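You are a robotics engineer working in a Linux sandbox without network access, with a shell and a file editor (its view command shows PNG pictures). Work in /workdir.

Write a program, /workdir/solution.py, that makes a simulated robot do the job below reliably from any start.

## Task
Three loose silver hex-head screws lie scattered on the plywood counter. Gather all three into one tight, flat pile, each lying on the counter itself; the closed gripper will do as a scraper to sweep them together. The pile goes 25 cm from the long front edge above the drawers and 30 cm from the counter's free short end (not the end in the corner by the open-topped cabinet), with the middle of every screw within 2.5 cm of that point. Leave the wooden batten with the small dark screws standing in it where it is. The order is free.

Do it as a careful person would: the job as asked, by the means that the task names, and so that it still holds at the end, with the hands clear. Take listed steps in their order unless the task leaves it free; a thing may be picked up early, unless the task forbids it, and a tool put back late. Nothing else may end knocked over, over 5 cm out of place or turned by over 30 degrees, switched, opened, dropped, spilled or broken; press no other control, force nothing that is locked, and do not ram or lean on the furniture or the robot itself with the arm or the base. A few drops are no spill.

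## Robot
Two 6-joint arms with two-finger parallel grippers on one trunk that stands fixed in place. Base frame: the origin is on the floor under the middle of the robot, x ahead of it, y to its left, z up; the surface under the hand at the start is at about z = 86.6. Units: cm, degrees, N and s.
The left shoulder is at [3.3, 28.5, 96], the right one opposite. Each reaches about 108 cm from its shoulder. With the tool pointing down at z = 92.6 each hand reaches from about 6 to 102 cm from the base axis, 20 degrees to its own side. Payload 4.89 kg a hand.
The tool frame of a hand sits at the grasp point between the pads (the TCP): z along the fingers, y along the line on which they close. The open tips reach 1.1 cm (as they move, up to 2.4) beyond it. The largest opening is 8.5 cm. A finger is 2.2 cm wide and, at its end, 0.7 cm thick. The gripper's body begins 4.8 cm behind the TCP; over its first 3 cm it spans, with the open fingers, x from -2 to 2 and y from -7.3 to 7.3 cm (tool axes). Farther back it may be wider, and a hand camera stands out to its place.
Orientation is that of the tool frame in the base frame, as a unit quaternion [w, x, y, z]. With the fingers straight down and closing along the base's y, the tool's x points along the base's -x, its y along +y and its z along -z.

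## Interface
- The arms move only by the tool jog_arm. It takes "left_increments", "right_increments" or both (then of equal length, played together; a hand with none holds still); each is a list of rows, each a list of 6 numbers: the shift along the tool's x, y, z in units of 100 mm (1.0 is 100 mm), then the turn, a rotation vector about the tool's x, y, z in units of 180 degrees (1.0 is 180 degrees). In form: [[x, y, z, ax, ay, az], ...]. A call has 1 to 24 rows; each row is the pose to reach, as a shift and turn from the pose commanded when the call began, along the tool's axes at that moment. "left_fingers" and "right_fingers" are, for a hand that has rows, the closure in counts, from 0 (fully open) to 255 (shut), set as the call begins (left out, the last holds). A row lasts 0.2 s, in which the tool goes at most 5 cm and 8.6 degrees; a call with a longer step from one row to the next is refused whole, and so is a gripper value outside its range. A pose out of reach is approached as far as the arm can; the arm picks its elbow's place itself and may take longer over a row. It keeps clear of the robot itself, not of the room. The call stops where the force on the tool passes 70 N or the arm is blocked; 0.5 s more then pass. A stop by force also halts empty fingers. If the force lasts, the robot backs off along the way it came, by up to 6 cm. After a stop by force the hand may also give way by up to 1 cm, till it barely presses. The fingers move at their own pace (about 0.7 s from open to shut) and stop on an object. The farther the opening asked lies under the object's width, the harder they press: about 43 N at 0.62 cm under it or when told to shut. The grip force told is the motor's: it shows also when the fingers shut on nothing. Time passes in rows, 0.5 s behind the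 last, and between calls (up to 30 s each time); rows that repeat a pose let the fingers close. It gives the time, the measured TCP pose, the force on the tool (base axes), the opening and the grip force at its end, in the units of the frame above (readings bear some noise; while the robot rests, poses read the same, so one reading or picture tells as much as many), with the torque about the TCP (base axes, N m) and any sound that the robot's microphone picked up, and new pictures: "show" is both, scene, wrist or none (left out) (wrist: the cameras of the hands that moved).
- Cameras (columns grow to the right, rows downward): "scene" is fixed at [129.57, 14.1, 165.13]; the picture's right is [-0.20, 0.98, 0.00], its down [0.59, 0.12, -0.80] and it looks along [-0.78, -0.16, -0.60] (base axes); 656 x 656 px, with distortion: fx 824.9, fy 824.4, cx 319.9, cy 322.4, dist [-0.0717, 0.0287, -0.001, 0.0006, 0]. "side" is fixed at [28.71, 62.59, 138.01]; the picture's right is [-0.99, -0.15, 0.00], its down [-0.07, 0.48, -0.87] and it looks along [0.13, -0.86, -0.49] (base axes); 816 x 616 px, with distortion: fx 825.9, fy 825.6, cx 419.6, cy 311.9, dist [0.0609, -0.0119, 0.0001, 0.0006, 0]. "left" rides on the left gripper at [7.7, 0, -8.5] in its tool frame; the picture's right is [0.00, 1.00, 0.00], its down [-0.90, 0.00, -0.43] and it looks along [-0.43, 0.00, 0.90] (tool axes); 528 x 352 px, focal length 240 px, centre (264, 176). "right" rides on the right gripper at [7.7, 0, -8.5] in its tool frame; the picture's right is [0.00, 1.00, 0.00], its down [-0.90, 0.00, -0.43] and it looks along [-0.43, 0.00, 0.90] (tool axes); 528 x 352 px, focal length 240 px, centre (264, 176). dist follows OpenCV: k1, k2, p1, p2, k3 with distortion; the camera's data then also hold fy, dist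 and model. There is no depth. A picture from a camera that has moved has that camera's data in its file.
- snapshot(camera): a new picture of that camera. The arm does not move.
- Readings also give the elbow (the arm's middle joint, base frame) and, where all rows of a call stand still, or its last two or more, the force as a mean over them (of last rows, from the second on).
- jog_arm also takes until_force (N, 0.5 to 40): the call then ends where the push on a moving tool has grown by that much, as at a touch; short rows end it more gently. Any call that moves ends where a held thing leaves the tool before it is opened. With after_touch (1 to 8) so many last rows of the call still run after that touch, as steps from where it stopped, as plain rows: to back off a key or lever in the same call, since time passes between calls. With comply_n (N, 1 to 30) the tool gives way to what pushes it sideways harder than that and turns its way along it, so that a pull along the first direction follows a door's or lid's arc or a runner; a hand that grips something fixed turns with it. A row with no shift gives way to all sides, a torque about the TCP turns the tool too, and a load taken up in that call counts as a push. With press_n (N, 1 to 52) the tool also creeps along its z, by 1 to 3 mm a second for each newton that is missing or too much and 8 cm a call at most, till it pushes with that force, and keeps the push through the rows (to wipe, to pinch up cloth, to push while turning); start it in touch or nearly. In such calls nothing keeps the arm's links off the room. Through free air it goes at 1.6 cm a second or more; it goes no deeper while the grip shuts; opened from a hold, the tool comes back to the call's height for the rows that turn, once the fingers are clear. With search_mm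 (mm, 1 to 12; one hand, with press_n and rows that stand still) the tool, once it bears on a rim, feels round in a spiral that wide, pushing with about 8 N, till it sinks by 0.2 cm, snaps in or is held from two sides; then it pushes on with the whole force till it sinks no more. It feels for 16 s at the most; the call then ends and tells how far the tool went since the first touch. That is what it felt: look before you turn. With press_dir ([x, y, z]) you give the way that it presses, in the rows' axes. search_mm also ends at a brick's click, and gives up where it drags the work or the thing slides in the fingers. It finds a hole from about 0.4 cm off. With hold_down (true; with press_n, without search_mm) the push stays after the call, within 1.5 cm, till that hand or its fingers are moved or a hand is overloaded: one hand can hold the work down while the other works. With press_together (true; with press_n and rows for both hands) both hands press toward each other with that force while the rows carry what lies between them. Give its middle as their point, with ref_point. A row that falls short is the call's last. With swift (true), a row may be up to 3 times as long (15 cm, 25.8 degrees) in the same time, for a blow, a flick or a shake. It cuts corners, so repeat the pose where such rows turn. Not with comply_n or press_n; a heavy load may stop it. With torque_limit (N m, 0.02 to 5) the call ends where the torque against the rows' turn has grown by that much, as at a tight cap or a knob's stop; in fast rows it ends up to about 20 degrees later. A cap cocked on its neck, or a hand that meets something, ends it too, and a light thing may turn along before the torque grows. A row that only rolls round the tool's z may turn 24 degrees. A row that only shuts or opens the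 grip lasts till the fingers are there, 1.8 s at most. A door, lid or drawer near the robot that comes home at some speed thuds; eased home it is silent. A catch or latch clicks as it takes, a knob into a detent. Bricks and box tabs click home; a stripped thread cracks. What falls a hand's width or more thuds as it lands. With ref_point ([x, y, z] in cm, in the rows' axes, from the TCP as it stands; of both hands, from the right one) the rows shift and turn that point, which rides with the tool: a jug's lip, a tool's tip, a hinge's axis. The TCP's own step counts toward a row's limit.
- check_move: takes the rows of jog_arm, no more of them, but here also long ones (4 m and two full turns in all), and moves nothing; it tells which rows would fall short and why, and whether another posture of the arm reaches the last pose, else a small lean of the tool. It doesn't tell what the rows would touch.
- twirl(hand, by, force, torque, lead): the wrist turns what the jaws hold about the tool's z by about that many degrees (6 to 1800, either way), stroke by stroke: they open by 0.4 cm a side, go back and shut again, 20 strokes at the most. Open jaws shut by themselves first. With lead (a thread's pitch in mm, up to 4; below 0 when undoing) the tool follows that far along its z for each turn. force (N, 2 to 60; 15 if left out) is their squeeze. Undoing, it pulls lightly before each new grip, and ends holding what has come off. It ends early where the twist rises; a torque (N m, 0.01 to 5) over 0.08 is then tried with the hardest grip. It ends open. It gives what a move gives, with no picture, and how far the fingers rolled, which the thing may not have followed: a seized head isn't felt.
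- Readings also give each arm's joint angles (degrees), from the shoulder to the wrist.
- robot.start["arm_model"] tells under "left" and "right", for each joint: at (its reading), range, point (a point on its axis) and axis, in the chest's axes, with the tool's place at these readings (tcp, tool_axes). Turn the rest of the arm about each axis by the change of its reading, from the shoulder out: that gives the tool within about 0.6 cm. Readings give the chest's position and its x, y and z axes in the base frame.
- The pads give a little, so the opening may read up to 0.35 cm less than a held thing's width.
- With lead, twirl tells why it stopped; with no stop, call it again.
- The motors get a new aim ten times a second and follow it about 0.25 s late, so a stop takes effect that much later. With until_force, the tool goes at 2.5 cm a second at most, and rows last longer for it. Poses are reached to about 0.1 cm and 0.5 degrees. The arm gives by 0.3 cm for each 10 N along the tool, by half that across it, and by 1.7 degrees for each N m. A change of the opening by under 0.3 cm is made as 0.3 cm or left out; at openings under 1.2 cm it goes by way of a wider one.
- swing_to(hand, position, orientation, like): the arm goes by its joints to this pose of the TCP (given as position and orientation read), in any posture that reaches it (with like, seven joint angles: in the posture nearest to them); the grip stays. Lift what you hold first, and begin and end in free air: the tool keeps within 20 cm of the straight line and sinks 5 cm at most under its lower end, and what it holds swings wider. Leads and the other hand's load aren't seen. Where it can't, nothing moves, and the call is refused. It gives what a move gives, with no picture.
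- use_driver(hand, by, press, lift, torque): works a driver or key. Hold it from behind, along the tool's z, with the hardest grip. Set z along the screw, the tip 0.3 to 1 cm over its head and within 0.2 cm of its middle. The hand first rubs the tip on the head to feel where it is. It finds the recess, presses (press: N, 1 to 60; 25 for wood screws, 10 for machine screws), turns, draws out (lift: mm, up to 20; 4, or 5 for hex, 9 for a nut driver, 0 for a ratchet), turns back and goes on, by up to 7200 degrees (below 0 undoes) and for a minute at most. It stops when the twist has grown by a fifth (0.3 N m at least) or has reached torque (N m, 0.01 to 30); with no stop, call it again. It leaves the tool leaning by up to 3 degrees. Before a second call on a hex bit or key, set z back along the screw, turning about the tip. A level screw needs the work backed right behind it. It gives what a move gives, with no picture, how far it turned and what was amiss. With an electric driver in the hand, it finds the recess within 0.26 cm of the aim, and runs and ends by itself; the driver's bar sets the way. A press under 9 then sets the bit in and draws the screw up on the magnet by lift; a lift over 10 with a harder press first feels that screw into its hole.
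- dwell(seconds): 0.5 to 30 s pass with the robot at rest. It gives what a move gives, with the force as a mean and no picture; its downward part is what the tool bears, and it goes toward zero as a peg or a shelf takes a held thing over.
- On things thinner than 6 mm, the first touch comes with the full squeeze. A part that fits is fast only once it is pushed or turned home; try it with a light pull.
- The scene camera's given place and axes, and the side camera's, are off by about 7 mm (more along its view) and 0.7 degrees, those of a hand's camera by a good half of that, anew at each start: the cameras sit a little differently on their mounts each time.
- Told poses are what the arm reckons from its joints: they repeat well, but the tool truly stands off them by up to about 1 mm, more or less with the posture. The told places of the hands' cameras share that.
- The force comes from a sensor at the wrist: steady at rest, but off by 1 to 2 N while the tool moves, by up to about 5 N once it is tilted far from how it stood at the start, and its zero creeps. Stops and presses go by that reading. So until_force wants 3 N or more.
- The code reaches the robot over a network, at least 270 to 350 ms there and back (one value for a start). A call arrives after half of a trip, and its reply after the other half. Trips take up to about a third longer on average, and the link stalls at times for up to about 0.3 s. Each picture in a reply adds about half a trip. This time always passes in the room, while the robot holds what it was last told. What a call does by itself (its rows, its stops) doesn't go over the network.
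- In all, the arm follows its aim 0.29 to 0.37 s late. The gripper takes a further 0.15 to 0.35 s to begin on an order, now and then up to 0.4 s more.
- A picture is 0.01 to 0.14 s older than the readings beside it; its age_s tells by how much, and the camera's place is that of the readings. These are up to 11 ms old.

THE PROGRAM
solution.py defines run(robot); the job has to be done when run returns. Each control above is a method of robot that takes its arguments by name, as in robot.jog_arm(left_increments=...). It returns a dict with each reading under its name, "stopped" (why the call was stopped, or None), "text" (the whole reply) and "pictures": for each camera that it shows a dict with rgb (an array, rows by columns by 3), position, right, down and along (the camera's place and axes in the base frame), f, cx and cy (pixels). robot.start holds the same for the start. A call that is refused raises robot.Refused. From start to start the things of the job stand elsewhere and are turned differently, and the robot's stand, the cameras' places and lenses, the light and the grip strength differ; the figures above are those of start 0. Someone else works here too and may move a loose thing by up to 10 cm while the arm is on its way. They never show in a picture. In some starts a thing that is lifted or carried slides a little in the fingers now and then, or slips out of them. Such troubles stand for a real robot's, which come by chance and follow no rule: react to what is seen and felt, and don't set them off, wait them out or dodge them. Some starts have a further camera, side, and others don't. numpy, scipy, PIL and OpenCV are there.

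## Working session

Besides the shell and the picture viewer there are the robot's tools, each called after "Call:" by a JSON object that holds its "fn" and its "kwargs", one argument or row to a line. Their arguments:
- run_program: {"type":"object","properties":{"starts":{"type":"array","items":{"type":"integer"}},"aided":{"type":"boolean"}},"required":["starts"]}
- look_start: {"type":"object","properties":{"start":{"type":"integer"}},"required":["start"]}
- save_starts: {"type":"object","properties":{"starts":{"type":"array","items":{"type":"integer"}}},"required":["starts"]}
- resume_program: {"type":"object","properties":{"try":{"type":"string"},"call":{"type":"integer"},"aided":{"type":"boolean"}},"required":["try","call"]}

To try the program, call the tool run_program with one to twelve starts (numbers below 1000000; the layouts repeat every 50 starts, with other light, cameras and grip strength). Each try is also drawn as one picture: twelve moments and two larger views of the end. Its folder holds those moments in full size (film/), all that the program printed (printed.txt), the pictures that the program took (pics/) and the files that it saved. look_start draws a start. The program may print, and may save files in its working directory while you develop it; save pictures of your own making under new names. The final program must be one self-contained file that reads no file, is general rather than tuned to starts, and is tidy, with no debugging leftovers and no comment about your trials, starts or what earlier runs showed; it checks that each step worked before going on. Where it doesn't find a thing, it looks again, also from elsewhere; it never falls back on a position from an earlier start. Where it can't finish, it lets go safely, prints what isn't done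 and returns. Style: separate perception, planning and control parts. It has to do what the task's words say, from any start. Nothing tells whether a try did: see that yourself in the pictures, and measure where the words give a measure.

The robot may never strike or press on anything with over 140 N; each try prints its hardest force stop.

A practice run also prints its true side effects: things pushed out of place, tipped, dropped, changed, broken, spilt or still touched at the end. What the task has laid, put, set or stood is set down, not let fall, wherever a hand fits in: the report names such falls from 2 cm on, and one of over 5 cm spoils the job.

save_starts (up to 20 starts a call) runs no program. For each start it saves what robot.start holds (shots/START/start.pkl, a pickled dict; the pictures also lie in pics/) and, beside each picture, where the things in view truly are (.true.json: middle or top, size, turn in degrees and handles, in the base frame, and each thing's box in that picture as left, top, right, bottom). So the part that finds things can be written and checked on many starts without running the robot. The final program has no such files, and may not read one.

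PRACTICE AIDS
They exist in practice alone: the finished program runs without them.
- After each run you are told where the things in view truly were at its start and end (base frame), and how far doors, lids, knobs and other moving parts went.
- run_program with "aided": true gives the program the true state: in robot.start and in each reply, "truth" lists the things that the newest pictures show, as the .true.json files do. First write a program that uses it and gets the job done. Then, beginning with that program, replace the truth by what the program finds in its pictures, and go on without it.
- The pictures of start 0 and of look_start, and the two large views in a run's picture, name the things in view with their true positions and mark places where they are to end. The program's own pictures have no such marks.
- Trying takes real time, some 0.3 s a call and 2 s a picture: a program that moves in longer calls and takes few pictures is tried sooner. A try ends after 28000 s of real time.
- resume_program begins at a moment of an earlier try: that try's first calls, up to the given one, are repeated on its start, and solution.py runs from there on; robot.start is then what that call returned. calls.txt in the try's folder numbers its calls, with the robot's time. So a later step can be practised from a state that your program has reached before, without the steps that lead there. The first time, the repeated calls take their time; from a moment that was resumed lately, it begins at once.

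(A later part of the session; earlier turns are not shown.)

Call:
{"fn": "run_program", "kwargs": {
  "starts": [0,1,2,3,4,5,6,7],
  "aided": true
}}

```text
start 0: the program ran to its end; ended at 222 s after 68 calls; force stops 0; side effects: none; picture: runs/008_start0/film.png
truly, at the start (base frame, cm): lag screw middle [38.8, -8.6, 87.3], turned 110.0 degrees; lag screw middle [39.2, 8.4, 87.3], turned 110.0 degrees; lag screw middle [65.6, -2.9, 87.3], turned 110.0 degrees; first cleat screw middle [55.8, 16.2, 92.2], slid to 0.0 (shut 0.0, open 1.8); second cleat screw middle [55.3, 26.2, 92.2], slid to 0.0 (shut 0.0, open 1.8); cabinet cleat middle [55.0, 31.2, 88.5], turned 93.0 degrees; third cleat screw middle [54.7, 36.2, 92.2], slid to 0.0 (shut 0.0, open 1.8); fourth cleat screw middle [54.2, 46.2, 92.2], slid to 0.0 (shut 0.0, open 1.8); hammer middle [94.0, 15.0, 104.6], turned 92.0 degrees; end cabinet drawer middle [47.7, -2.0, 74.4], slid to 0.0 (shut 0.0, open 42.0)
truly, at the end (base frame, cm): lag screw middle [51.0, -9.4, 87.3], turned 83.0 degrees; lag screw middle [52.5, -9.4, 87.3], turned 85.0 degrees; lag screw middle [49.7, -9.5, 87.2], turned 72.0 degrees; first cleat screw middle [55.8, 16.2, 92.2], slid to 0.0 (shut 0.0, open 1.8); fourth cleat screw middle [54.2, 46.2, 92.2], slid to 0.0 (shut 0.0, open 1.8); third cleat screw middle [54.7, 36.2, 92.2], slid to 0.0 (shut 0.0, open 1.8); end cabinet drawer middle [47.7, -2.0, 74.4], slid to 0.0 (shut 0.0, open 42.0); second cleat screw middle [55.3, 26.2, 92.2], slid to 0.0 (shut 0.0, open 1.8); cabinet cleat middle [55.0, 31.2, 88.5], turned 93.0 degrees
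truly, parts that move: first cleat screw slides from 0 (shut) to 18 (open) mm: 0 at the start, 0 to 0 on the way, 0 at the end; second cleat screw slides from 0 (shut) to 18 (open) mm: 0 at the start, 0 to 0 on the way, 0 at the end; third cleat screw slides from 0 (shut) to 18 (open) mm: 0 at the start, 0 to 0 on the way, 0 at the end; fourth cleat screw slides from 0 (shut) to 18 (open) mm: 0 at the start, 0 to 0 on the way, 0 at the end; end cabinet drawer slides from 0 (shut) to 420 (open) mm: 0 at the start, 0 to 0 on the way, 0 at the end; knob cabinet top drawer slides from 0 (shut) to 420 (open) mm: 0 at the start, 0 to 0 on the way, 0 at the end
[Screw(middle=(38.8-8.6j), angle=np.float64(5.061454830783556)), Screw(middle=(39.2+8.4j), angle=np.float64(5.061454830783556)), Screw(middle=(65.6-2.9j), angle=np.float64(5.061454830783556))]
level True 86.55
0 True t 68 len 10.2 turn -32 err n -0.07 lat 0.28 ang 2 [((-4.5+0.7j), 260), ((-11.8+18.4j), 290), ((14.6+7.1j), 290)]
0 True t 82 len 5.7 turn 5 err n -0.03 lat 0.35 ang 0 [(0.6j, 265), ((-11.8+18.4j), 290), ((14.6+7.1j), 290)]
2 True t 101 len 7.4 turn 38 err n -0.02 lat 0.03 ang -1 [(0.6j, 265), ((-11.8+18.4j), 290), ((10.5+3.3j), 327)]
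2 True t 117 len 7.9 turn -45 err n 0.09 lat -0.19 ang -0 [(0.6j, 265), ((-11.8+18.4j), 290), ((5.8+0.2j), 282)]
2 True t 132 len 6.0 turn -17 err n 0.01 lat -0.48 ang 0 [(0.6j, 264), ((-11.8+18.4j), 290), ((1.5+0.6j), 265)]
1 True t 152 len 10.2 turn 67 err n -0.96 lat -2.56 ang -50 [(0.6j, 264), ((-18.9+13.3j), 307), ((1.5+0.6j), 265)]
1 True t 175 len 13.0 turn -88 err n -0.03 lat 0.37 ang 10 [(0.6j, 264), ((-9+12.4j), 229), ((1.5+0.6j), 265)]
1 True t 195 len 13.7 turn -12 err n -0.20 lat 0.14 ang 3 [(0.6j, 264), ((-5.1+2.9j), 220), ((1.5+0.6j), 265)]
1 True t 210 len 6.4 turn 34 err n 0.08 lat 0.13 ang -2 [(0.6j, 263), ((-1.3+0.5j), 252), ((1.5+0.6j), 265)]
FINAL [0.6, 1.39, 1.62]

start 1: the program ran to its end; ended at 244 s after 77 calls; force stops 0; side effects: none; picture: runs/008_start1/film.png
truly, at the start (base frame, cm): lag screw middle [41.9, -14.7, 87.3], turned 110.0 degrees; kitchen sub-top top [58.0, 90.0, 86.6], turned 90.0 degrees; lag screw middle [38.6, 17.9, 87.3], turned 110.0 degrees; lag screw middle [66.1, 6.2, 87.3], turned 110.0 degrees; second cleat screw middle [55.3, 35.2, 92.2], slid to 0.0 (shut 0.0, open 1.8); first cleat screw middle [55.8, 25.2, 92.2], slid to 0.0 (shut 0.0, open 1.8); third cleat screw middle [54.7, 45.2, 92.2], slid to 0.0 (shut 0.0, open 1.8); cabinet cleat middle [55.0, 40.2, 88.5], turned 93.0 degrees; fourth cleat screw middle [54.2, 55.2, 92.2], slid to 0.0 (shut 0.0, open 1.8); hammer middle [94.0, 25.0, 104.6], turned 92.0 degrees; end cabinet drawer middle [47.7, 8.0, 74.4], slid to 0.0 (shut 0.0, open 42.0)
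truly, at the end (base frame, cm): lag screw middle [49.8, -1.1, 87.3], turned 160.0 degrees; kitchen sub-top top [58.0, 90.0, 86.6], turned 90.0 degrees; lag screw middle [50.3, 0.4, 87.1], turned 161.0 degrees; lag screw middle [51.9, 1.3, 87.3], turned -19.0 degrees; fourth cleat screw middle [54.2, 55.2, 92.2], slid to 0.0 (shut 0.0, open 1.8); first cleat screw middle [55.8, 25.2, 92.2], slid to 0.0 (shut 0.0, open 1.8); third cleat screw middle [54.7, 45.2, 92.2], slid to 0.0 (shut 0.0, open 1.8); second cleat screw middle [55.3, 35.2, 92.2], slid to 0.0 (shut 0.0, open 1.8); end cabinet drawer middle [47.7, 8.0, 74.4], slid to 0.0 (shut 0.0, open 42.0); cabinet cleat middle [55.0, 40.2, 88.5], turned 93.0 degrees; knob cabinet top drawer middle [47.9, 64.0, 75.6], slid to 0.0 (shut 0.0, open 42.0)
truly, parts that move: second cleat screw slides from 0 (shut) to 18 (open) mm: 0 at the start, 0 to 0 on the way, 0 at the end; first cleat screw slides from 0 (shut) to 18 (open) mm: 0 at the start, 0 to 0 on the way, 0 at the end; third cleat screw slides from 0 (shut) to 18 (open) mm: 0 at the start, 0 to 0 on the way, 0 at the end; fourth cleat screw slides from 0 (shut) to 18 (open) mm: 0 at the start, 0 to 0 on the way, 0 at the end; end cabinet drawer slides from 0 (shut) to 420 (open) mm: 0 at the start, 0 to 0 on the way, 0 at the end; knob cabinet top drawer slides from 0 (shut) to 420 (open) mm: 0 at the start, 0 to 0 on the way, 0 at the end
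[Screw(middle=(41.9-14.7j), angle=np.float64(5.061454830783556)), Screw(middle=(38.6+17.9j), angle=np.float64(5.061454830783556)), Screw(middle=(66.1+6.2j), angle=np.float64(5.061454830783556))]
level True 86.55999999999999
2 True t 65 len 8.1 turn -15 err n -0.02 lat -0.52 ang -0 [((-9.1-14.7j), 290), ((-12.4+17.9j), 290), ((8.6+5.9j), 275)]
2 True t 81 len 8.6 turn 33 err n -0.02 lat -0.25 ang -6 [((-9.1-14.7j), 290), ((-12.4+17.9j), 290), ((2.3+3.9j), 302)]
2 True t 96 len 6.4 turn 38 err n 0.02 lat -0.07 ang -3 [((-9.1-14.7j), 290), ((-12.4+17.9j), 290), ((-0.8+0.2j), 337)]
0 True t 115 len 8.1 turn 44 err n 0.07 lat 0.39 ang 0 [((-5.3-10.5j), 334), ((-12.4+17.9j), 290), ((-0.8+0.2j), 337)]
0 True t 132 len 7.0 turn -2 err n 0.08 lat -0.06 ang -1 [((-2.3-5.4j), 331), ((-12.4+17.9j), 290), ((-0.8+0.2j), 337)]
0 True t 146 len 5.9 turn 11 err n 0.01 lat 0.43 ang -2 [((-1.2-1.1j), 340), ((-12.4+17.9j), 290), ((-0.7+0.4j), 341)]
1 True t 171 len 12.7 turn -65 err n -1.32 lat 2.04 ang 40 [((-1.2-1.1j), 340), ((-2.7+16.8j), 265), ((-0.7+0.4j), 341)]
1 True t 186 len 5.0 turn 0 err n -0.07 lat -0.16 ang -1 [((-1.2-1.1j), 340), ((-6.6+17.3j), 264), ((-0.7+0.4j), 341)]
1 True t 203 len 9.7 turn -55 err n -0.02 lat -0.10 ang 3 [((-1.2-1.1j), 340), ((-0.8+12.8j), 212), ((-0.7+0.4j), 341)]
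1 True t 219 len 9.7 turn -39 err n -0.01 lat 0.62 ang 9 [((-1.2-1.1j), 340), ((2.4+5.6j), 182), ((-0.7+0.4j), 341)]
1 True t 235 len 7.1 turn -21 err n -0.07 lat -0.32 ang -0 [((-1.2-1.1j), 340), ((0.9+1.3j), 161), ((-0.7+0.4j), 341)]
FINAL [1.63, 1.58, 0.81]

start 2: the program ran to its end; ended at 251 s after 77 calls; force stops 0; side effects: none; picture: runs/008_start2/film.png
truly, at the start (base frame, cm): lag screw middle [31.7, -6.4, 87.3], turned 110.0 degrees; lag screw middle [32.9, 3.5, 87.3], turned 110.0 degrees; lag screw middle [54.1, -3.8, 87.3], turned 110.0 degrees; first cleat screw middle [50.8, 14.4, 92.2], slid to 0.0 (shut 0.0, open 1.8); second cleat screw middle [50.3, 24.4, 92.2], slid to 0.0 (shut 0.0, open 1.8); third cleat screw middle [49.7, 34.4, 92.2], slid to 0.0 (shut 0.0, open 1.8); cabinet cleat middle [50.0, 29.4, 88.5], turned 93.0 degrees; fourth cleat screw middle [49.2, 44.4, 92.2], slid to 0.0 (shut 0.0, open 1.8)
truly, at the end (base frame, cm): lag screw middle [46.0, -10.2, 87.3], turned 96.0 degrees; lag screw middle [44.4, -10.6, 87.2], turned -89.0 degrees; lag screw middle [47.4, -9.4, 87.3], turned 94.0 degrees; first cleat screw middle [50.8, 14.4, 92.2], slid to 0.0 (shut 0.0, open 1.8); fourth cleat screw middle [49.2, 44.4, 92.2], slid to 0.0 (shut 0.0, open 1.8); third cleat screw middle [49.7, 34.4, 92.2], slid to 0.0 (shut 0.0, open 1.8); end cabinet drawer middle [42.7, -2.0, 74.4], slid to 0.0 (shut 0.0, open 42.0); second cleat screw middle [50.3, 24.4, 92.2], slid to 0.0 (shut 0.0, open 1.8); cabinet cleat middle [50.0, 29.4, 88.5], turned 93.0 degrees
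truly, parts that move: first cleat screw slides from 0 (shut) to 18 (open) mm: 0 at the start, 0 to 0 on the way, 0 at the end; second cleat screw slides from 0 (shut) to 18 (open) mm: 0 at the start, 0 to 0 on the way, 0 at the end; third cleat screw slides from 0 (shut) to 18 (open) mm: 0 at the start, 0 to 0 on the way, 0 at the end; fourth cleat screw slides from 0 (shut) to 18 (open) mm: 0 at the start, 0 to 0 on the way, 0 at the end; knob cabinet top drawer slides from 0 (shut) to 420 (open) mm: 0 at the start, 0 to 0 on the way, 0 at the end; end cabinet drawer slides from 0 (shut) to 420 (open) mm: 0 at the start, 0 to 0 on the way, 0 at the end
[Screw(middle=(31.7-6.4j), angle=np.float64(5.061454830783556)), Screw(middle=(32.9+3.5j), angle=np.float64(5.061454830783556)), Screw(middle=(54.1-3.8j), angle=np.float64(5.061454830783556))]
level True 86.61999999999999
0 True t 69 len 7.2 turn -45 err n -0.03 lat 0.14 ang 3 [((-8.9+3.5j), 248), ((-13.1+13.5j), 290), ((8.1+6.2j), 290)]
0 True t 84 len 7.2 turn -5 err n 0.05 lat -0.37 ang -0 [((-4.5+0.3j), 243), ((-13.1+13.5j), 290), ((8.1+6.2j), 290)]
0 True t 100 len 6.7 turn 32 err n -0.10 lat 0.29 ang 1 [(-0.2j, 276), ((-13.1+13.5j), 290), ((8.1+6.2j), 290)]
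2 True t 118 len 7.9 turn 27 err n -0.01 lat 0.25 ang -1 [(-0.2j, 276), ((-13.1+13.5j), 290), ((13.3+9.9j), 316)]
2 True t 134 len 7.4 turn 15 err n -0.09 lat 0.06 ang -3 [(-0.2j, 276), ((-13.1+13.5j), 290), ((10.3+4.8j), 328)]
2 True t 150 len 8.4 turn -40 err n 0.01 lat 0.08 ang -2 [(-0.2j, 276), ((-13.1+13.5j), 290), ((5.9+0.7j), 286)]
2 True t 165 len 5.9 turn -10 err n -0.01 lat -0.45 ang -2 [(-0.2j, 276), ((-13.1+13.5j), 290), ((1.4+0.6j), 274)]
1 True t 183 len 4.0 turn 20 err n -0.01 lat 0.07 ang -1 [(-0.2j, 276), ((-11+14.8j), 309), ((1.4+0.6j), 274)]
1 True t 206 len 12.0 turn 78 err n -0.13 lat -0.28 ang -7 [(-0.2j, 276), ((-13+5.9j), 380), ((1.4+0.6j), 274)]
1 True t 224 len 12.4 turn 64 err n -0.14 lat -0.36 ang -6 [(-0.2j, 276), ((-6.1-0.8j), 438), ((1.4+0.6j), 274)]
1 True t 239 len 6.1 turn 18 err n -0.20 lat 0.07 ang -5 [(-0.2j, 276), ((-1.6-0.6j), 451), ((1.4+0.6j), 274)]
FINAL [0.2, 1.71, 1.52]

start 3: the program ran to its end; ended at 239 s after 72 calls; force stops 0; side effects: none; picture: runs/008_start3/film.png
truly, at the start (base frame, cm): lag screw middle [34.4, -15.0, 87.3], turned 110.0 degrees; lag screw middle [35.7, 4.8, 87.3], turned 110.0 degrees; lag screw middle [64.0, -3.6, 87.3], turned 110.0 degrees; first cleat screw middle [50.8, 15.6, 92.2], slid to 0.0 (shut 0.0, open 1.8); second cleat screw middle [50.3, 25.6, 92.2], slid to 0.0 (shut 0.0, open 1.8); cabinet cleat middle [50.0, 30.6, 88.5], turned 93.0 degrees; third cleat screw middle [49.7, 35.6, 92.2], slid to 0.0 (shut 0.0, open 1.8); fourth cleat screw middle [49.2, 45.6, 92.2], slid to 0.0 (shut 0.0, open 1.8); hammer middle [89.0, 15.0, 104.6], turned 92.0 degrees; end cabinet drawer middle [42.7, -2.0, 74.4], slid to 0.0 (shut 0.0, open 42.0)
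truly, at the end (base frame, cm): lag screw middle [44.6, -10.5, 87.1], turned 115.0 degrees; lag screw middle [46.2, -10.5, 87.2], turned -61.0 degrees; lag screw middle [47.1, -9.0, 87.3], turned 119.0 degrees; fourth cleat screw middle [49.2, 45.6, 92.2], slid to 0.0 (shut 0.0, open 1.8); first cleat screw middle [50.8, 15.6, 92.2], slid to 0.0 (shut 0.0, open 1.8); third cleat screw middle [49.7, 35.6, 92.2], slid to 0.0 (shut 0.0, open 1.8); end cabinet drawer middle [42.7, -2.0, 74.4], slid to 0.0 (shut 0.0, open 42.0); second cleat screw middle [50.3, 25.6, 92.2], slid to 0.0 (shut 0.0, open 1.8); cabinet cleat middle [50.0, 30.6, 88.5], turned 93.0 degrees; knob cabinet top drawer middle [42.9, 54.0, 75.6], slid to 0.0 (shut 0.0, open 42.0)
truly, parts that move: first cleat screw slides from 0 (shut) to 18 (open) mm: 0 at the start, 0 to 0 on the way, 0 at the end; second cleat screw slides from 0 (shut) to 18 (open) mm: 0 at the start, 0 to 0 on the way, 0 at the end; third cleat screw slides from 0 (shut) to 18 (open) mm: 0 at the start, 0 to 0 on the way, 0 at the end; fourth cleat screw slides from 0 (shut) to 18 (open) mm: 0 at the start, 0 to 0 on the way, 0 at the end; end cabinet drawer slides from 0 (shut) to 420 (open) mm: 0 at the start, 0 to 0 on the way, 0 at the end; knob cabinet top drawer slides from 0 (shut) to 420 (open) mm: 0 at the start, 0 to 0 on the way, 0 at the end
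[Screw(middle=(34.4-15j), angle=np.float64(5.061454830783556)), Screw(middle=(35.7+4.8j), angle=np.float64(5.061454830783556)), Screw(middle=(64-3.6j), angle=np.float64(5.061454830783556))]
level True 86.55
1 True t 74 len 12.4 turn -47 err n -0.86 lat 2.11 ang 32 [((-11.6-5j), 290), ((-0.2+14.6j), 275), ((18+6.4j), 290)]
1 True t 92 len 10.2 turn 33 err n -0.22 lat -0.25 ang -7 [((-11.6-5j), 290), ((-7.8+11.9j), 301), ((18+6.4j), 290)]
1 True t 110 len 11.3 turn -69 err n 0.13 lat 0.28 ang 0 [((-11.6-5j), 290), ((1.1+11.7j), 232), ((18+6.4j), 290)]
1 True t 128 len 11.7 turn -78 err n 0.07 lat 0.29 ang 0 [((-11.6-5j), 290), ((3.3+2.9j), 154), ((18+6.4j), 290)]
1 True t 144 len 6.2 turn -34 err n 0.08 lat 0.03 ang -1 [((-11.6-5j), 290), ((0.2-0.5j), 119), ((18+6.4j), 290)]
0 True t 162 len 7.9 turn 4 err n -0.07 lat 0.49 ang 5 [((-5.5-2.4j), 299), ((0.2-0.5j), 119), ((18+6.4j), 290)]
0 True t 177 len 5.6 turn -5 err n -0.02 lat -0.01 ang 1 [((-1.4-0.5j), 295), ((0.2-0.5j), 119), ((18+6.4j), 290)]
2 True t 196 len 7.7 turn -6 err n 0.01 lat -0.34 ang -0 [((-1.4-0.5j), 295), ((0.2-0.5j), 119), ((11.5+5j), 284)]
2 True t 212 len 7.8 turn 10 err n 0.05 lat -0.22 ang 0 [((-1.4-0.5j), 295), ((0.2-0.5j), 119), ((5.1+3j), 294)]
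2 True t 228 len 5.6 turn 5 err n 0.00 lat -0.09 ang 0 [((-1.4-0.5j), 295), ((0.2-0.5j), 119), ((1.1+1j), 299)]
FINAL [1.49, 0.54, 1.49]

start 4: the program ran to its end; ended at 201 s after 61 calls; force stops 0; side effects: none; picture: runs/008_start4/film.png
truly, at the start (base frame, cm): lag screw middle [37.5, 0.7, 87.3], turned 110.0 degrees; kitchen sub-top top [58.0, 90.0, 86.6], turned 90.0 degrees; lag screw middle [33.5, 13.9, 87.3], turned 110.0 degrees; lag screw middle [69.3, 7.1, 87.3], turned 110.0 degrees; second cleat screw middle [55.3, 35.0, 92.2], slid to 0.0 (shut 0.0, open 1.8); first cleat screw middle [55.8, 25.0, 92.2], slid to 0.0 (shut 0.0, open 1.8); third cleat screw middle [54.7, 45.0, 92.2], slid to 0.0 (shut 0.0, open 1.8); cabinet cleat middle [55.0, 40.0, 88.5], turned 93.0 degrees; hammer middle [94.0, 25.0, 104.6], turned 92.0 degrees; fourth cleat screw middle [54.2, 55.0, 92.2], slid to 0.0 (shut 0.0, open 1.8); carpenter pencil middle [93.9, 56.0, 103.3], turned 98.0 degrees; end cabinet drawer middle [47.7, 8.0, 74.4], slid to 0.0 (shut 0.0, open 42.0)
truly, at the end (base frame, cm): lag screw middle [49.5, 0.4, 87.3], turned 77.0 degrees; kitchen sub-top top [58.0, 90.0, 86.6], turned 90.0 degrees; lag screw middle [50.9, -0.1, 87.3], turned 79.0 degrees; lag screw middle [52.3, -0.5, 87.2], turned 82.0 degrees; fourth cleat screw middle [54.2, 55.0, 92.2], slid to 0.0 (shut 0.0, open 1.8); first cleat screw middle [55.8, 25.0, 92.2], slid to 0.0 (shut 0.0, open 1.8); third cleat screw middle [54.7, 45.0, 92.2], slid to 0.0 (shut 0.0, open 1.8); second cleat screw middle [55.3, 35.0, 92.2], slid to 0.0 (shut 0.0, open 1.8); end cabinet drawer middle [47.7, 8.0, 74.4], slid to 0.0 (shut 0.0, open 42.0); cabinet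 cleat middle [55.0, 40.0, 88.5], turned 93.0 degrees; knob cabinet top drawer middle [47.9, 64.0, 75.6], slid to 0.0 (shut 0.0, open 42.0)
truly, parts that move: second cleat screw slides from 0 (shut) to 18 (open) mm: 0 at the start, 0 to 0 on the way, 0 at the end; first cleat screw slides from 0 (shut) to 18 (open) mm: 0 at the start, 0 to 0 on the way, 0 at the end; third cleat screw slides from 0 (shut) to 18 (open) mm: 0 at the start, 0 to 0 on the way, 0 at the end; fourth cleat screw slides from 0 (shut) to 18 (open) mm: 0 at the start, 0 to 0 on the way, 0 at the end; end cabinet drawer slides from 0 (shut) to 420 (open) mm: 0 at the start, 0 to 0 on the way, 0 at the end; knob cabinet top drawer slides from 0 (shut) to 420 (open) mm: 0 at the start, 0 to 0 on the way, 0 at the end
[Screw(middle=(37.5+0.7j), angle=np.float64(5.061454830783556)), Screw(middle=(33.5+13.9j), angle=np.float64(5.061454830783556)), Screw(middle=(69.3+7.1j), angle=np.float64(5.061454830783556))]
level True 86.53999999999999
1 True t 70 len 12.3 turn -83 err n -0.05 lat 0.47 ang 5 [((-13.5+0.7j), 290), ((-8.5+10.8j), 212), ((18.3+7.1j), 290)]
1 True t 89 len 12.6 turn 18 err n 0.02 lat -0.18 ang 1 [((-13.5+0.7j), 290), ((-4.2+1.6j), 231), ((18.3+7.1j), 290)]
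1 True t 104 len 6.6 turn 24 err n -0.07 lat 0.13 ang 3 [((-13.5+0.7j), 290), ((-0.1-0.1j), 258), ((18.3+7.1j), 290)]
0 True t 123 len 9.0 turn -23 err n -0.08 lat 0.27 ang 1 [((-5.9+1.4j), 268), ((-0.1-0.1j), 258), ((18.3+7.1j), 290)]
0 True t 138 len 5.9 turn -10 err n -0.00 lat -0.15 ang 0 [((-1.4+0.4j), 258), ((-0.1-0.1j), 260), ((18.3+7.1j), 290)]
2 True t 157 len 9.0 turn 20 err n -0.04 lat -0.07 ang -1 [((-1.4+0.4j), 258), ((-0.1-0.1j), 260), ((12.3+2.7j), 309)]
2 True t 174 len 9.9 turn -37 err n 0.19 lat 0.42 ang 7 [((-1.4+0.4j), 258), ((-0.1-0.1j), 260), ((5.7-1.3j), 279)]
2 True t 190 len 6.0 turn -19 err n 0.08 lat -0.48 ang 2 [((-1.5+0.4j), 257), ((-0.1-0.1j), 259), ((1.3-0.5j), 262)]
FINAL [1.55, 0.14, 1.39]

start 5: the program ran to its end; ended at 212 s after 67 calls; force stops 0; side effects: none; picture: runs/008_start5/film.png
truly, at the start (base frame, cm): lag screw middle [30.2, -13.0, 87.3], turned 110.0 degrees; kitchen sub-top top [53.0, 85.0, 86.6], turned 90.0 degrees; lag screw middle [28.6, 9.5, 87.3], turned 110.0 degrees; lag screw middle [53.9, 0.3, 87.3], turned 110.0 degrees; first cleat screw middle [50.8, 20.2, 92.2], slid to 0.0 (shut 0.0, open 1.8); second cleat screw middle [50.2, 30.2, 92.2], slid to 0.0 (shut 0.0, open 1.8); cabinet cleat middle [50.0, 35.2, 88.5], turned 93.0 degrees; third cleat screw middle [49.7, 40.2, 92.2], slid to 0.0 (shut 0.0, open 1.8); fourth cleat screw middle [49.2, 50.2, 92.2], slid to 0.0 (shut 0.0, open 1.8); end cabinet drawer middle [42.7, 3.0, 74.4], slid to 0.0 (shut 0.0, open 42.0)
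truly, at the end (base frame, cm): lag screw middle [44.8, -5.8, 87.3], turned 136.0 degrees; lag screw middle [46.4, -5.6, 87.2], turned -44.0 degrees; lag screw middle [46.9, -4.0, 87.3], turned 136.0 degrees; fourth cleat screw middle [49.2, 50.2, 92.2], slid to 0.0 (shut 0.0, open 1.8); first cleat screw middle [50.8, 20.2, 92.2], slid to 0.0 (shut 0.0, open 1.8); third cleat screw middle [49.7, 40.2, 92.2], slid to 0.0 (shut 0.0, open 1.8); end cabinet drawer middle [42.7, 3.0, 74.4], slid to 0.0 (shut 0.0, open 42.0); cabinet cleat middle [50.0, 35.2, 88.5], turned 93.0 degrees; second cleat screw middle [50.2, 30.2, 92.2], slid to 0.0 (shut 0.0, open 1.8); knob cabinet top drawer middle [42.9, 59.0, 75.6], slid to 0.0 (shut 0.0, open 42.0)
truly, parts that move: first cleat screw slides from 0 (shut) to 18 (open) mm: 0 at the start, 0 to 0 on the way, 0 at the end; second cleat screw slides from 0 (shut) to 18 (open) mm: 0 at the start, 0 to 0 on the way, 0 at the end; third cleat screw slides from 0 (shut) to 18 (open) mm: 0 at the start, 0 to 0 on the way, 0 at the end; fourth cleat screw slides from 0 (shut) to 18 (open) mm: 0 at the start, 0 to 0 on the way, 0 at the end; end cabinet drawer slides from 0 (shut) to 420 (open) mm: 0 at the start, 0 to 0 on the way, 0 at the end; knob cabinet top drawer slides from 0 (shut) to 420 (open) mm: 0 at the start, 0 to 0 on the way, 0 at the end
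[Screw(middle=(30.2-13j), angle=np.float64(5.061454830783556)), Screw(middle=(28.6+9.5j), angle=np.float64(5.061454830783556)), Screw(middle=(53.9+0.3j), angle=np.float64(5.061454830783556))]
level True 86.61
1 True t 67 len 10.0 turn -36 err n -0.18 lat 1.05 ang 9 [((-15.8-8j), 290), ((-9.2+14.6j), 263), ((7.9+5.3j), 290)]
1 True t 90 len 9.9 turn -22 err n -0.01 lat 0.14 ang -0 [((-15.8-8j), 290), ((-1.5+11.2j), 241), ((7.9+5.3j), 290)]
1 True t 106 len 10.7 turn -70 err n 0.08 lat 0.40 ang -1 [((-15.8-8j), 290), ((2.4+3.8j), 170), ((7.9+5.3j), 290)]
1 True t 121 len 6.3 turn -35 err n 0.14 lat 0.21 ang 1 [((-15.8-8j), 290), ((0.4-0.6j), 136), ((7.9+5.3j), 290)]
2 True t 138 len 5.2 turn 9 err n 0.06 lat -0.30 ang 0 [((-15.8-8j), 290), ((0.4-0.6j), 136), ((4.3+4.1j), 299)]
2 True t 153 len 6.1 turn 17 err n 0.11 lat 0.20 ang 0 [((-15.8-8j), 290), ((0.4-0.6j), 136), ((0.9+1j), 316)]
0 True t 171 len 7.3 turn -6 err n -0.03 lat 0.06 ang -0 [((-9.9-6.4j), 284), ((0.4-0.6j), 136), ((0.9+1j), 316)]
0 True t 186 len 8.0 turn 23 err n 0.03 lat -0.15 ang -0 [((-4.1-4.3j), 307), ((0.4-0.6j), 136), ((0.9+1j), 316)]
0 True t 201 len 6.6 turn 9 err n 0.04 lat 0.31 ang 0 [((-1.2-0.8j), 316), ((0.4-0.6j), 136), ((0.9+1j), 316)]
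FINAL [1.44, 0.72, 1.35]

start 6: the program ran to its end; ended at 238 s after 72 calls; force stops 0; side effects: none; picture: runs/008_start6/film.png
truly, at the start (base frame, cm): lag screw middle [30.8, -7.3, 87.3], turned 110.0 degrees; lag screw middle [28.4, 15.6, 87.3], turned 110.0 degrees; lag screw middle [55.7, 4.2, 87.3], turned 110.0 degrees; first cleat screw middle [50.8, 23.3, 92.2], slid to 0.0 (shut 0.0, open 1.8); second cleat screw middle [50.3, 33.3, 92.2], slid to 0.0 (shut 0.0, open 1.8); third cleat screw middle [49.7, 43.3, 92.2], slid to 0.0 (shut 0.0, open 1.8); cabinet cleat middle [50.0, 38.3, 88.5], turned 93.0 degrees; fourth cleat screw middle [49.2, 53.3, 92.2], slid to 0.0 (shut 0.0, open 1.8); hammer middle [89.0, 20.0, 104.6], turned 92.0 degrees; end cabinet drawer middle [42.7, 3.0, 74.4], slid to 0.0 (shut 0.0, open 42.0)
truly, at the end (base frame, cm): lag screw middle [45.0, -6.0, 87.1], turned 131.0 degrees; lag screw middle [46.3, -5.3, 87.3], turned -39.0 degrees; lag screw middle [46.5, -3.5, 87.2], turned 147.0 degrees; fourth cleat screw middle [49.2, 53.3, 92.2], slid to 0.0 (shut 0.0, open 1.8); third cleat screw middle [49.7, 43.3, 92.2], slid to 0.0 (shut 0.0, open 1.8); first cleat screw middle [50.8, 23.3, 92.2], slid to 0.0 (shut 0.0, open 1.8); second cleat screw middle [50.3, 33.3, 92.2], slid to 0.0 (shut 0.0, open 1.8); cabinet cleat middle [50.0, 38.3, 88.5], turned 93.0 degrees; end cabinet drawer middle [42.7, 3.0, 74.4], slid to 0.0 (shut 0.0, open 42.0); knob cabinet top drawer middle [42.9, 59.0, 75.6], slid to 0.0 (shut 0.0, open 42.0)
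truly, parts that move: first cleat screw slides from 0 (shut) to 18 (open) mm: 0 at the start, 0 to 0 on the way, 0 at the end; second cleat screw slides from 0 (shut) to 18 (open) mm: 0 at the start, 0 to 0 on the way, 0 at the end; third cleat screw slides from 0 (shut) to 18 (open) mm: 0 at the start, 0 to 0 on the way, 0 at the end; fourth cleat screw slides from 0 (shut) to 18 (open) mm: 0 at the start, 0 to 0 on the way, 0 at the end; end cabinet drawer slides from 0 (shut) to 420 (open) mm: 0 at the start, 0 to 0 on the way, 0 at the end; knob cabinet top drawer slides from 0 (shut) to 420 (open) mm: 0 at the start, 0 to 0 on the way, 0 at the end
[Screw(middle=(30.8-7.3j), angle=np.float64(5.061454830783556)), Screw(middle=(28.4+15.6j), angle=np.float64(5.061454830783556)), Screw(middle=(55.7+4.2j), angle=np.float64(5.061454830783556))]
level True 86.58
1 True t 72 len 11.4 turn -61 err n 0.02 lat 0.24 ang 1 [((-15.2-2.3j), 290), ((-9+18.2j), 230), ((9.7+9.2j), 290)]
1 True t 90 len 10.5 turn -3 err n 0.05 lat 0.25 ang 2 [((-15.2-2.3j), 290), ((-1.9+12j), 229), ((9.7+9.2j), 290)]
1 True t 107 len 11.7 turn -57 err n 0.09 lat 0.44 ang 5 [((-15.2-2.3j), 290), ((2.4+3.8j), 177), ((9.7+9.2j), 290)]
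1 True t 123 len 6.5 turn 0 err n -0.09 lat -0.12 ang -2 [((-15.2-2.3j), 290), ((2.8+9.2j), 175), ((9.7+9.2j), 290)]
1 True t 139 len 6.5 turn -4 err n 0.07 lat -0.07 ang 1 [((-15.2-2.3j), 290), ((1.9+3.9j), 172), ((9.7+9.2j), 290)]
1 True t 154 len 6.0 turn -32 err n 0.02 lat 0.17 ang 1 [((-15.2-2.3j), 290), ((0.3-0.3j), 141), ((9.7+9.2j), 290)]
2 True t 174 len 8.9 turn 26 err n -0.03 lat -0.88 ang -9 [((-15.2-2.3j), 290), ((0.3-0.3j), 141), ((3.2+5.2j), 307)]
2 True t 190 len 6.2 turn 19 err n -0.01 lat 0.20 ang 1 [((-15.2-2.3j), 290), ((0.3-0.3j), 141), ((0.5+1.5j), 327)]
0 True t 212 len 13.2 turn -11 err n 0.08 lat 0.27 ang -0 [((-4.8-2.9j), 279), ((0.3-0.3j), 141), ((0.5+1.5j), 327)]
0 True t 227 len 6.1 turn 32 err n 0.02 lat 0.15 ang -0 [((-1-1j), 311), ((0.3-0.3j), 141), ((0.5+1.5j), 327)]
FINAL [1.41, 0.42, 1.58]

start 7: the program ran to its end; ended at 250 s after 78 calls; force stops 0; side effects: none; picture: runs/008_start7/film.png
truly, at the start (base frame, cm): lag screw middle [33.7, -4.8, 87.3], turned 110.0 degrees; kitchen sub-top top [53.0, 85.0, 86.6], turned 90.0 degrees; lag screw middle [34.4, 14.1, 87.3], turned 110.0 degrees; lag screw middle [59.8, 2.3, 87.3], turned 110.0 degrees; first cleat screw middle [50.8, 22.3, 92.2], slid to 0.0 (shut 0.0, open 1.8); second cleat screw middle [50.3, 32.3, 92.2], slid to 0.0 (shut 0.0, open 1.8); third cleat screw middle [49.7, 42.3, 92.2], slid to 0.0 (shut 0.0, open 1.8); cabinet cleat middle [50.0, 37.3, 88.5], turned 93.0 degrees; hammer middle [89.0, 20.0, 104.6], turned 92.0 degrees; fourth cleat screw middle [49.2, 52.3, 92.2], slid to 0.0 (shut 0.0, open 1.8); carpenter pencil middle [88.9, 51.0, 103.3], turned 98.0 degrees
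truly, at the end (base frame, cm): lag screw middle [44.6, -4.6, 87.1], turned -101.0 degrees; kitchen sub-top top [53.0, 85.0, 86.6], turned 90.0 degrees; lag screw middle [47.5, -4.9, 87.2], turned 85.0 degrees; lag screw middle [46.0, -5.1, 87.2], turned 82.0 degrees; fourth cleat screw middle [49.2, 52.3, 92.2], slid to 0.0 (shut 0.0, open 1.8); third cleat screw middle [49.7, 42.3, 92.2], slid to 0.0 (shut 0.0, open 1.8); first cleat screw middle [50.8, 22.3, 92.2], slid to 0.0 (shut 0.0, open 1.8); end cabinet drawer middle [42.7, 3.0, 74.4], slid to 0.0 (shut 0.0, open 42.0); cabinet cleat middle [50.0, 37.3, 88.5], turned 93.0 degrees; second cleat screw middle [50.3, 32.3, 92.2], slid to 0.0 (shut 0.0, open 1.8)
truly, parts that move: first cleat screw slides from 0 (shut) to 18 (open) mm: 0 at the start, 0 to 0 on the way, 0 at the end; second cleat screw slides from 0 (shut) to 18 (open) mm: 0 at the start, 0 to 0 on the way, 0 at the end; third cleat screw slides from 0 (shut) to 18 (open) mm: 0 at the start, 0 to 0 on the way, 0 at the end; fourth cleat screw slides from 0 (shut) to 18 (open) mm: 0 at the start, 0 to 0 on the way, 0 at the end; knob cabinet top drawer slides from 0 (shut) to 420 (open) mm: 0 at the start, 0 to 0 on the way, 0 at the end; end cabinet drawer slides from 0 (shut) to 420 (open) mm: 0 at the start, 0 to 0 on the way, 0 at the end
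[Screw(middle=(33.7-4.8j), angle=np.float64(5.061454830783556)), Screw(middle=(34.4+14.1j), angle=np.float64(5.061454830783556)), Screw(middle=(59.8+2.3j), angle=np.float64(5.061454830783556))]
level True 86.55
0 True t 66 len 9.4 turn -26 err n 0.01 lat 0.89 ang 8 [((-4.4+1j), 272), ((-11.6+19.1j), 290), ((13.8+7.3j), 290)]
0 True t 81 len 6.5 turn -7 err n 0.13 lat -0.34 ang -1 [((0.1-0.1j), 264), ((-11.6+19.1j), 290), ((13.8+7.3j), 290)]
2 True t 103 len 13.2 turn 4 err n 0.07 lat -0.24 ang 0 [((0.1-0.1j), 264), ((-11.6+19.1j), 290), ((5.7+0.6j), 294)]
2 True t 118 len 6.2 turn -30 err n -0.03 lat -0.26 ang 1 [(-0.1j, 262), ((-11.6+19.1j), 290), ((1.5+0.1j), 265)]
1 True t 137 len 10.3 turn 67 err n -1.04 lat -2.45 ang -49 [(-0.1j, 262), ((-18.6+14j), 308), ((1.5+0.1j), 265)]
1 True t 154 len 9.3 turn -60 err n -0.04 lat 0.23 ang 7 [(-0.1j, 262), ((-11.6+15.2j), 255), ((1.5+0.1j), 265)]
1 True t 177 len 9.5 turn -62 err n 0.04 lat 0.30 ang 8 [(-0.1j, 262), ((-6.3+10.1j), 201), ((1.5+0.1j), 265)]
1 True t 193 len 8.9 turn -57 err n -0.05 lat 0.32 ang 8 [(-0.1j, 262), ((-6.9+3.3j), 152), ((1.5+0.1j), 265)]
1 True t 208 len 6.1 turn -37 err n -0.16 lat 0.13 ang 5 [(-0.1j, 262), ((-9.9+0.2j), 120), ((1.5+0.1j), 265)]
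1 True t 223 len 6.1 turn -35 err n -0.05 lat -0.12 ang -2 [(-0.1j, 262), ((-5.9+1j), 83), ((1.5+0.1j), 265)]
1 True t 238 len 6.0 turn -1 err n 0.01 lat -0.05 ang -3 [(-0.1j, 262), ((-1.4+0.4j), 79), ((1.5+0.1j), 265)]
FINAL [0.1, 1.46, 1.5]
```

```bash
cd /workdir && ls . dev runs runs/008_start0 runs/008_start0/pics | head -150 && cat dev/p0_head.py && cat dev/p3_ctrl.py
```

```text
.:
dev
pics
runs
shots
solution.py
start0

dev:
aided_main.py
base.py
baseq.py
build_aided.py
cams.py
g.png
grid.py
layouts.py
m_right.png
m_scene.png
mont.py
p0_head.py
p2_plan.py
p3_ctrl.py
r.png
rect.py
simplan.py
summ.py
truthcounter.py
z.png

runs:
003_start29
004_start31
005_start0
006_start0
007_start0
007_start1
007_start3
007_start4
008_start0
008_start1
008_start2
008_start3
008_start4
008_start5
008_start6
008_start7

runs/008_start0:
calls.txt
film
film.png
log.pkl
pics
printed.txt
solution.py

runs/008_start0/pics:
000_left.json
000_left.png
000_right.json
000_right.png
000_scene.json
000_scene.png
000_side.json
000_side.png
004_right.json
004_right.png
005_right.json
005_right.png
007_right.json
007_right.png
010_right.json
010_right.png
011_right.json
011_right.png
012_right.json
012_right.png
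014_right.json
014_right.png
021_right.json
021_right.png
029_right.json
029_right.png
037_right.json
037_right.png
038_right.json
038_right.png
046_right.json
046_right.png
053_right.json
053_right.png
059_right.json
059_right.png
061_right.json
061_right.png
067_right.json
067_right.png
076_right.json
076_right.png
084_right.json
084_right.png
090_right.json
090_right.png
091_right.json
091_right.png
092_right.json
092_right.png
095_right.json
095_right.png
"""Sweep three loose hex-head screws into one flat pile on the counter.

The right hand does the job with its fingers shut.  Its camera finds the
counter's outline, the obstacles and the screws; the back of a finger then
steers each screw broadside along gentle arcs to its place in the pile, with a
fresh look after every stroke.

Lengths are in cm and angles in radians.  Places on the counter are complex
numbers x + iy in the robot's base frame.
"""
import itertools
from dataclasses import dataclass

import cv2
import numpy as np
from scipy import ndimage
from scipy.optimize import least_squares, linear_sum_assignment
from scipy.spatial.transform import Rotation

# The job.
SCREW_COUNT = 3
FROM_FRONT = 25.0
FROM_END = 30.0
ALLOWED = 2.5
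ROUGH_LEVEL = 86.6

# The screws.
HALF_LENGTH = 3.0
HEAD_RADIUS = 0.78
HEAD_LENGTH = 0.6
SHANK_RADIUS = 0.47
AXIS_HEIGHT = 0.65
BALANCE = 0.35          # from a screw's middle toward its head, to where it balances

# The shut fingers.
TIP_REACH = 2.4         # from the TCP down to the finger tips
FINGER_BACK = 1.05      # from the TCP to the back of a finger
FINGER_RADIUS = 1.5


def unit(angle):
    return np.exp(1j * angle)


def wrap(angle, period=2 * np.pi):
    return (angle + period / 2) % period - period / 2


@dataclass
class Screw:
    middle: complex
    angle: float        # the direction from its tip to its head

    def distance(self, points):
        """How far the points are from the screw's axis."""
        local = (points - self.middle) * unit(-self.angle)
        return np.abs(local - np.clip(local.real, 0.4 - HALF_LENGTH, HALF_LENGTH - 0.4))


class Stuck(Exception):
    """The job cannot go on; the message says what is not done."""


# --------------------------------------------------------------------------
# Control
# --------------------------------------------------------------------------

HOVER = 9.0                     # the tips' height over the counter between strokes
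SKIM = 0.05                     # and during them
YAW_RANGE = np.radians([-112, 168])
POINTING_DOWN = Rotation.from_euler("y", np.pi)
MAX_ROWS = 24


class Hand:
    """Moves one hand through poses (x, y, z, yaw, tilt), with yaw 0 and tilt 0 as at the start."""

    def __init__(self, robot, side):
        self.robot, self.side = robot, side
        self.reading = robot.start
        self.pose = np.zeros(5)
        self._note_pose()

    @property
    def position(self):
        return np.array(self.reading[self.side + "_position"], float)

    @property
    def rotation(self):
        w, x, y, z = self.reading[self.side + "_orientation"]
        return Rotation.from_quat([x, y, z, w])

    def _note_pose(self):
        yaw, tilt, _ = (self.rotation * POINTING_DOWN.inv()).as_euler("ZYX")
        self.pose = np.r_[self.position, self.pose[3] + wrap(yaw - self.pose[3]), tilt]

    def follow(self, poses, picture=False, fingers=None, **options):
        """Play the poses, one a row.  Returns False if the hand stopped or fell short."""
        poses = list(poses)
        while poses:
            chunk, poses = np.array(poses[:MAX_ROWS]), poses[MAX_ROWS:]
            back = self.rotation.inv()
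            turns = back * Rotation.from_euler("ZY", chunk[:, 3:]) * POINTING_DOWN
            rows = np.c_[back.apply(chunk[:, :3] - self.position) / 10, turns.as_rotvec() / np.pi]
            order = {self.side + "_increments": rows.tolist(), **options}
            if fingers is not None:
                order[self.side + "_fingers"] = fingers
            if picture and not poses:
                order["show"] = "wrist"
            self.reading = self.robot.jog_arm(**order)
            self._note_pose()
            miss = self.pose - chunk[-1]
            if self.reading["stopped"] or np.linalg.norm(miss[:3]) > 0.8 or np.abs(miss[3:]).max() > 0.025:
                return False
        return True

    def line(self, end, begin=None, step=4.0):
        """Rows that lead straight to a pose."""
        begin = self.pose if begin is None else begin
        change = np.asarray(end, float) - begin
        count = max(np.linalg.norm(change[:3]) / step, np.linalg.norm(change[3:]) / np.radians(7), 1)
        return list(np.linspace(begin, end, int(np.ceil(count)) + 1)[1:])

    def move(self, pose, **options):
        return self.follow(self.line(pose), **options)

    def photograph(self, pose):
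        """Go to the pose, come to rest and take a picture."""
        rows = self.line(pose)
        self.follow(rows + rows[-1:] * 2, picture=True)
        pictures = self.reading.get("pictures") or {}
        if self.side not in pictures:
            pictures = self.robot.snapshot(camera=self.side)["pictures"]
        return pictures[self.side]


class Scraper(Hand):
    """The hand that works on the counter with its fingers shut."""

    def __init__(self, robot, side):
        super().__init__(robot, side)
        self.level = ROUGH_LEVEL

    def over(self, place, height, yaw):
        """The pose with the tips at that height over a place on the counter."""
        return np.array([place.real, place.imag, self.level + TIP_REACH + height, yaw, 0.0])

    @property
    def height(self):
        return self.pose[2] - TIP_REACH - self.level

    def shut(self):
        for _ in range(2):
            self.follow([self.pose] * 6, fingers=255)
            if self.reading[self.side + "_width"] < 0.3:
                return
        raise Stuck("the gripper does not shut")

    def rise(self, height=HOVER):
        if self.height < height - 0.5:
            self.move(self.pose + [0, 0, height - self.height, 0, 0])

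    def touch_down(self, depth):
        """Lower the tips, at most to that depth under the counter's level, till they touch."""
        near, deepest = (self.pose + [0, 0, height - self.height, 0, 0] for height in (depth + 0.2, -depth))
        rows = self.line(near, step=1.2) + self.line(deepest, near, step=0.1)
        self.follow(rows, until_force=4)
        return bool(self.reading["stopped"])

    def feel_level(self, place):
        """Measure the counter's height at a free place."""
        self.move(self.over(place, HOVER, self.pose[3]))
        touched = self.touch_down(2.0)
        if touched and abs(self.height) < 2.5:
            self.level += self.height
        else:
            touched = False
        self.rise()
        return touched

    def yaws_for(self, stroke, counter):
        """The wrist's yaw along a stroke: either finger's back can lead."""
        options = [stroke.headings + np.pi / 2 + half * np.pi for half in range(-6, 6)]

        def cost(yaws):
            beyond = max(YAW_RANGE[0] - yaws.min(), yaws.max() - YAW_RANGE[1], 0)
            cramped = max(-counter.camera_room(stroke.places, yaws).min(), 0)
            return 100 * beyond + 10 * cramped + abs(yaws[0] - self.pose[3])
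        return min(options, key=cost)

    def sweep(self, stroke, counter):
        """Come down behind the screw, push it and lift off.  Returns whether all of it went through."""
        yaws = self.yaws_for(stroke, counter)
        if not self.move(self.over(stroke.places[0], HOVER, yaws[0])):
            return False
        touched = self.touch_down(0.5)
        if touched and self.height > 0.35:
            self.rise()
            return False
        height = self.height + SKIM if touched else 0.15
        way = [self.over(place, height, yaw) for place, yaw in zip(stroke.places, yaws)]
        rows = self.line(way[0]) + self.line(way[1], way[0], step=STROKE_STEP + 0.01) + way[2:]
        finished = self.follow(rows, until_force=15)
        back = -0.5 * unit(stroke.headings[0] + self.pose[3] - yaws[0])
        clear = self.pose + [back.real, back.imag, 0.1, 0, 0]
        lifted = clear + [0, 0, HOVER - self.height, 0, 0]
        self.follow(self.line(clear, step=0.3) + self.line(lifted, clear, step=2.5))
        return finished
```

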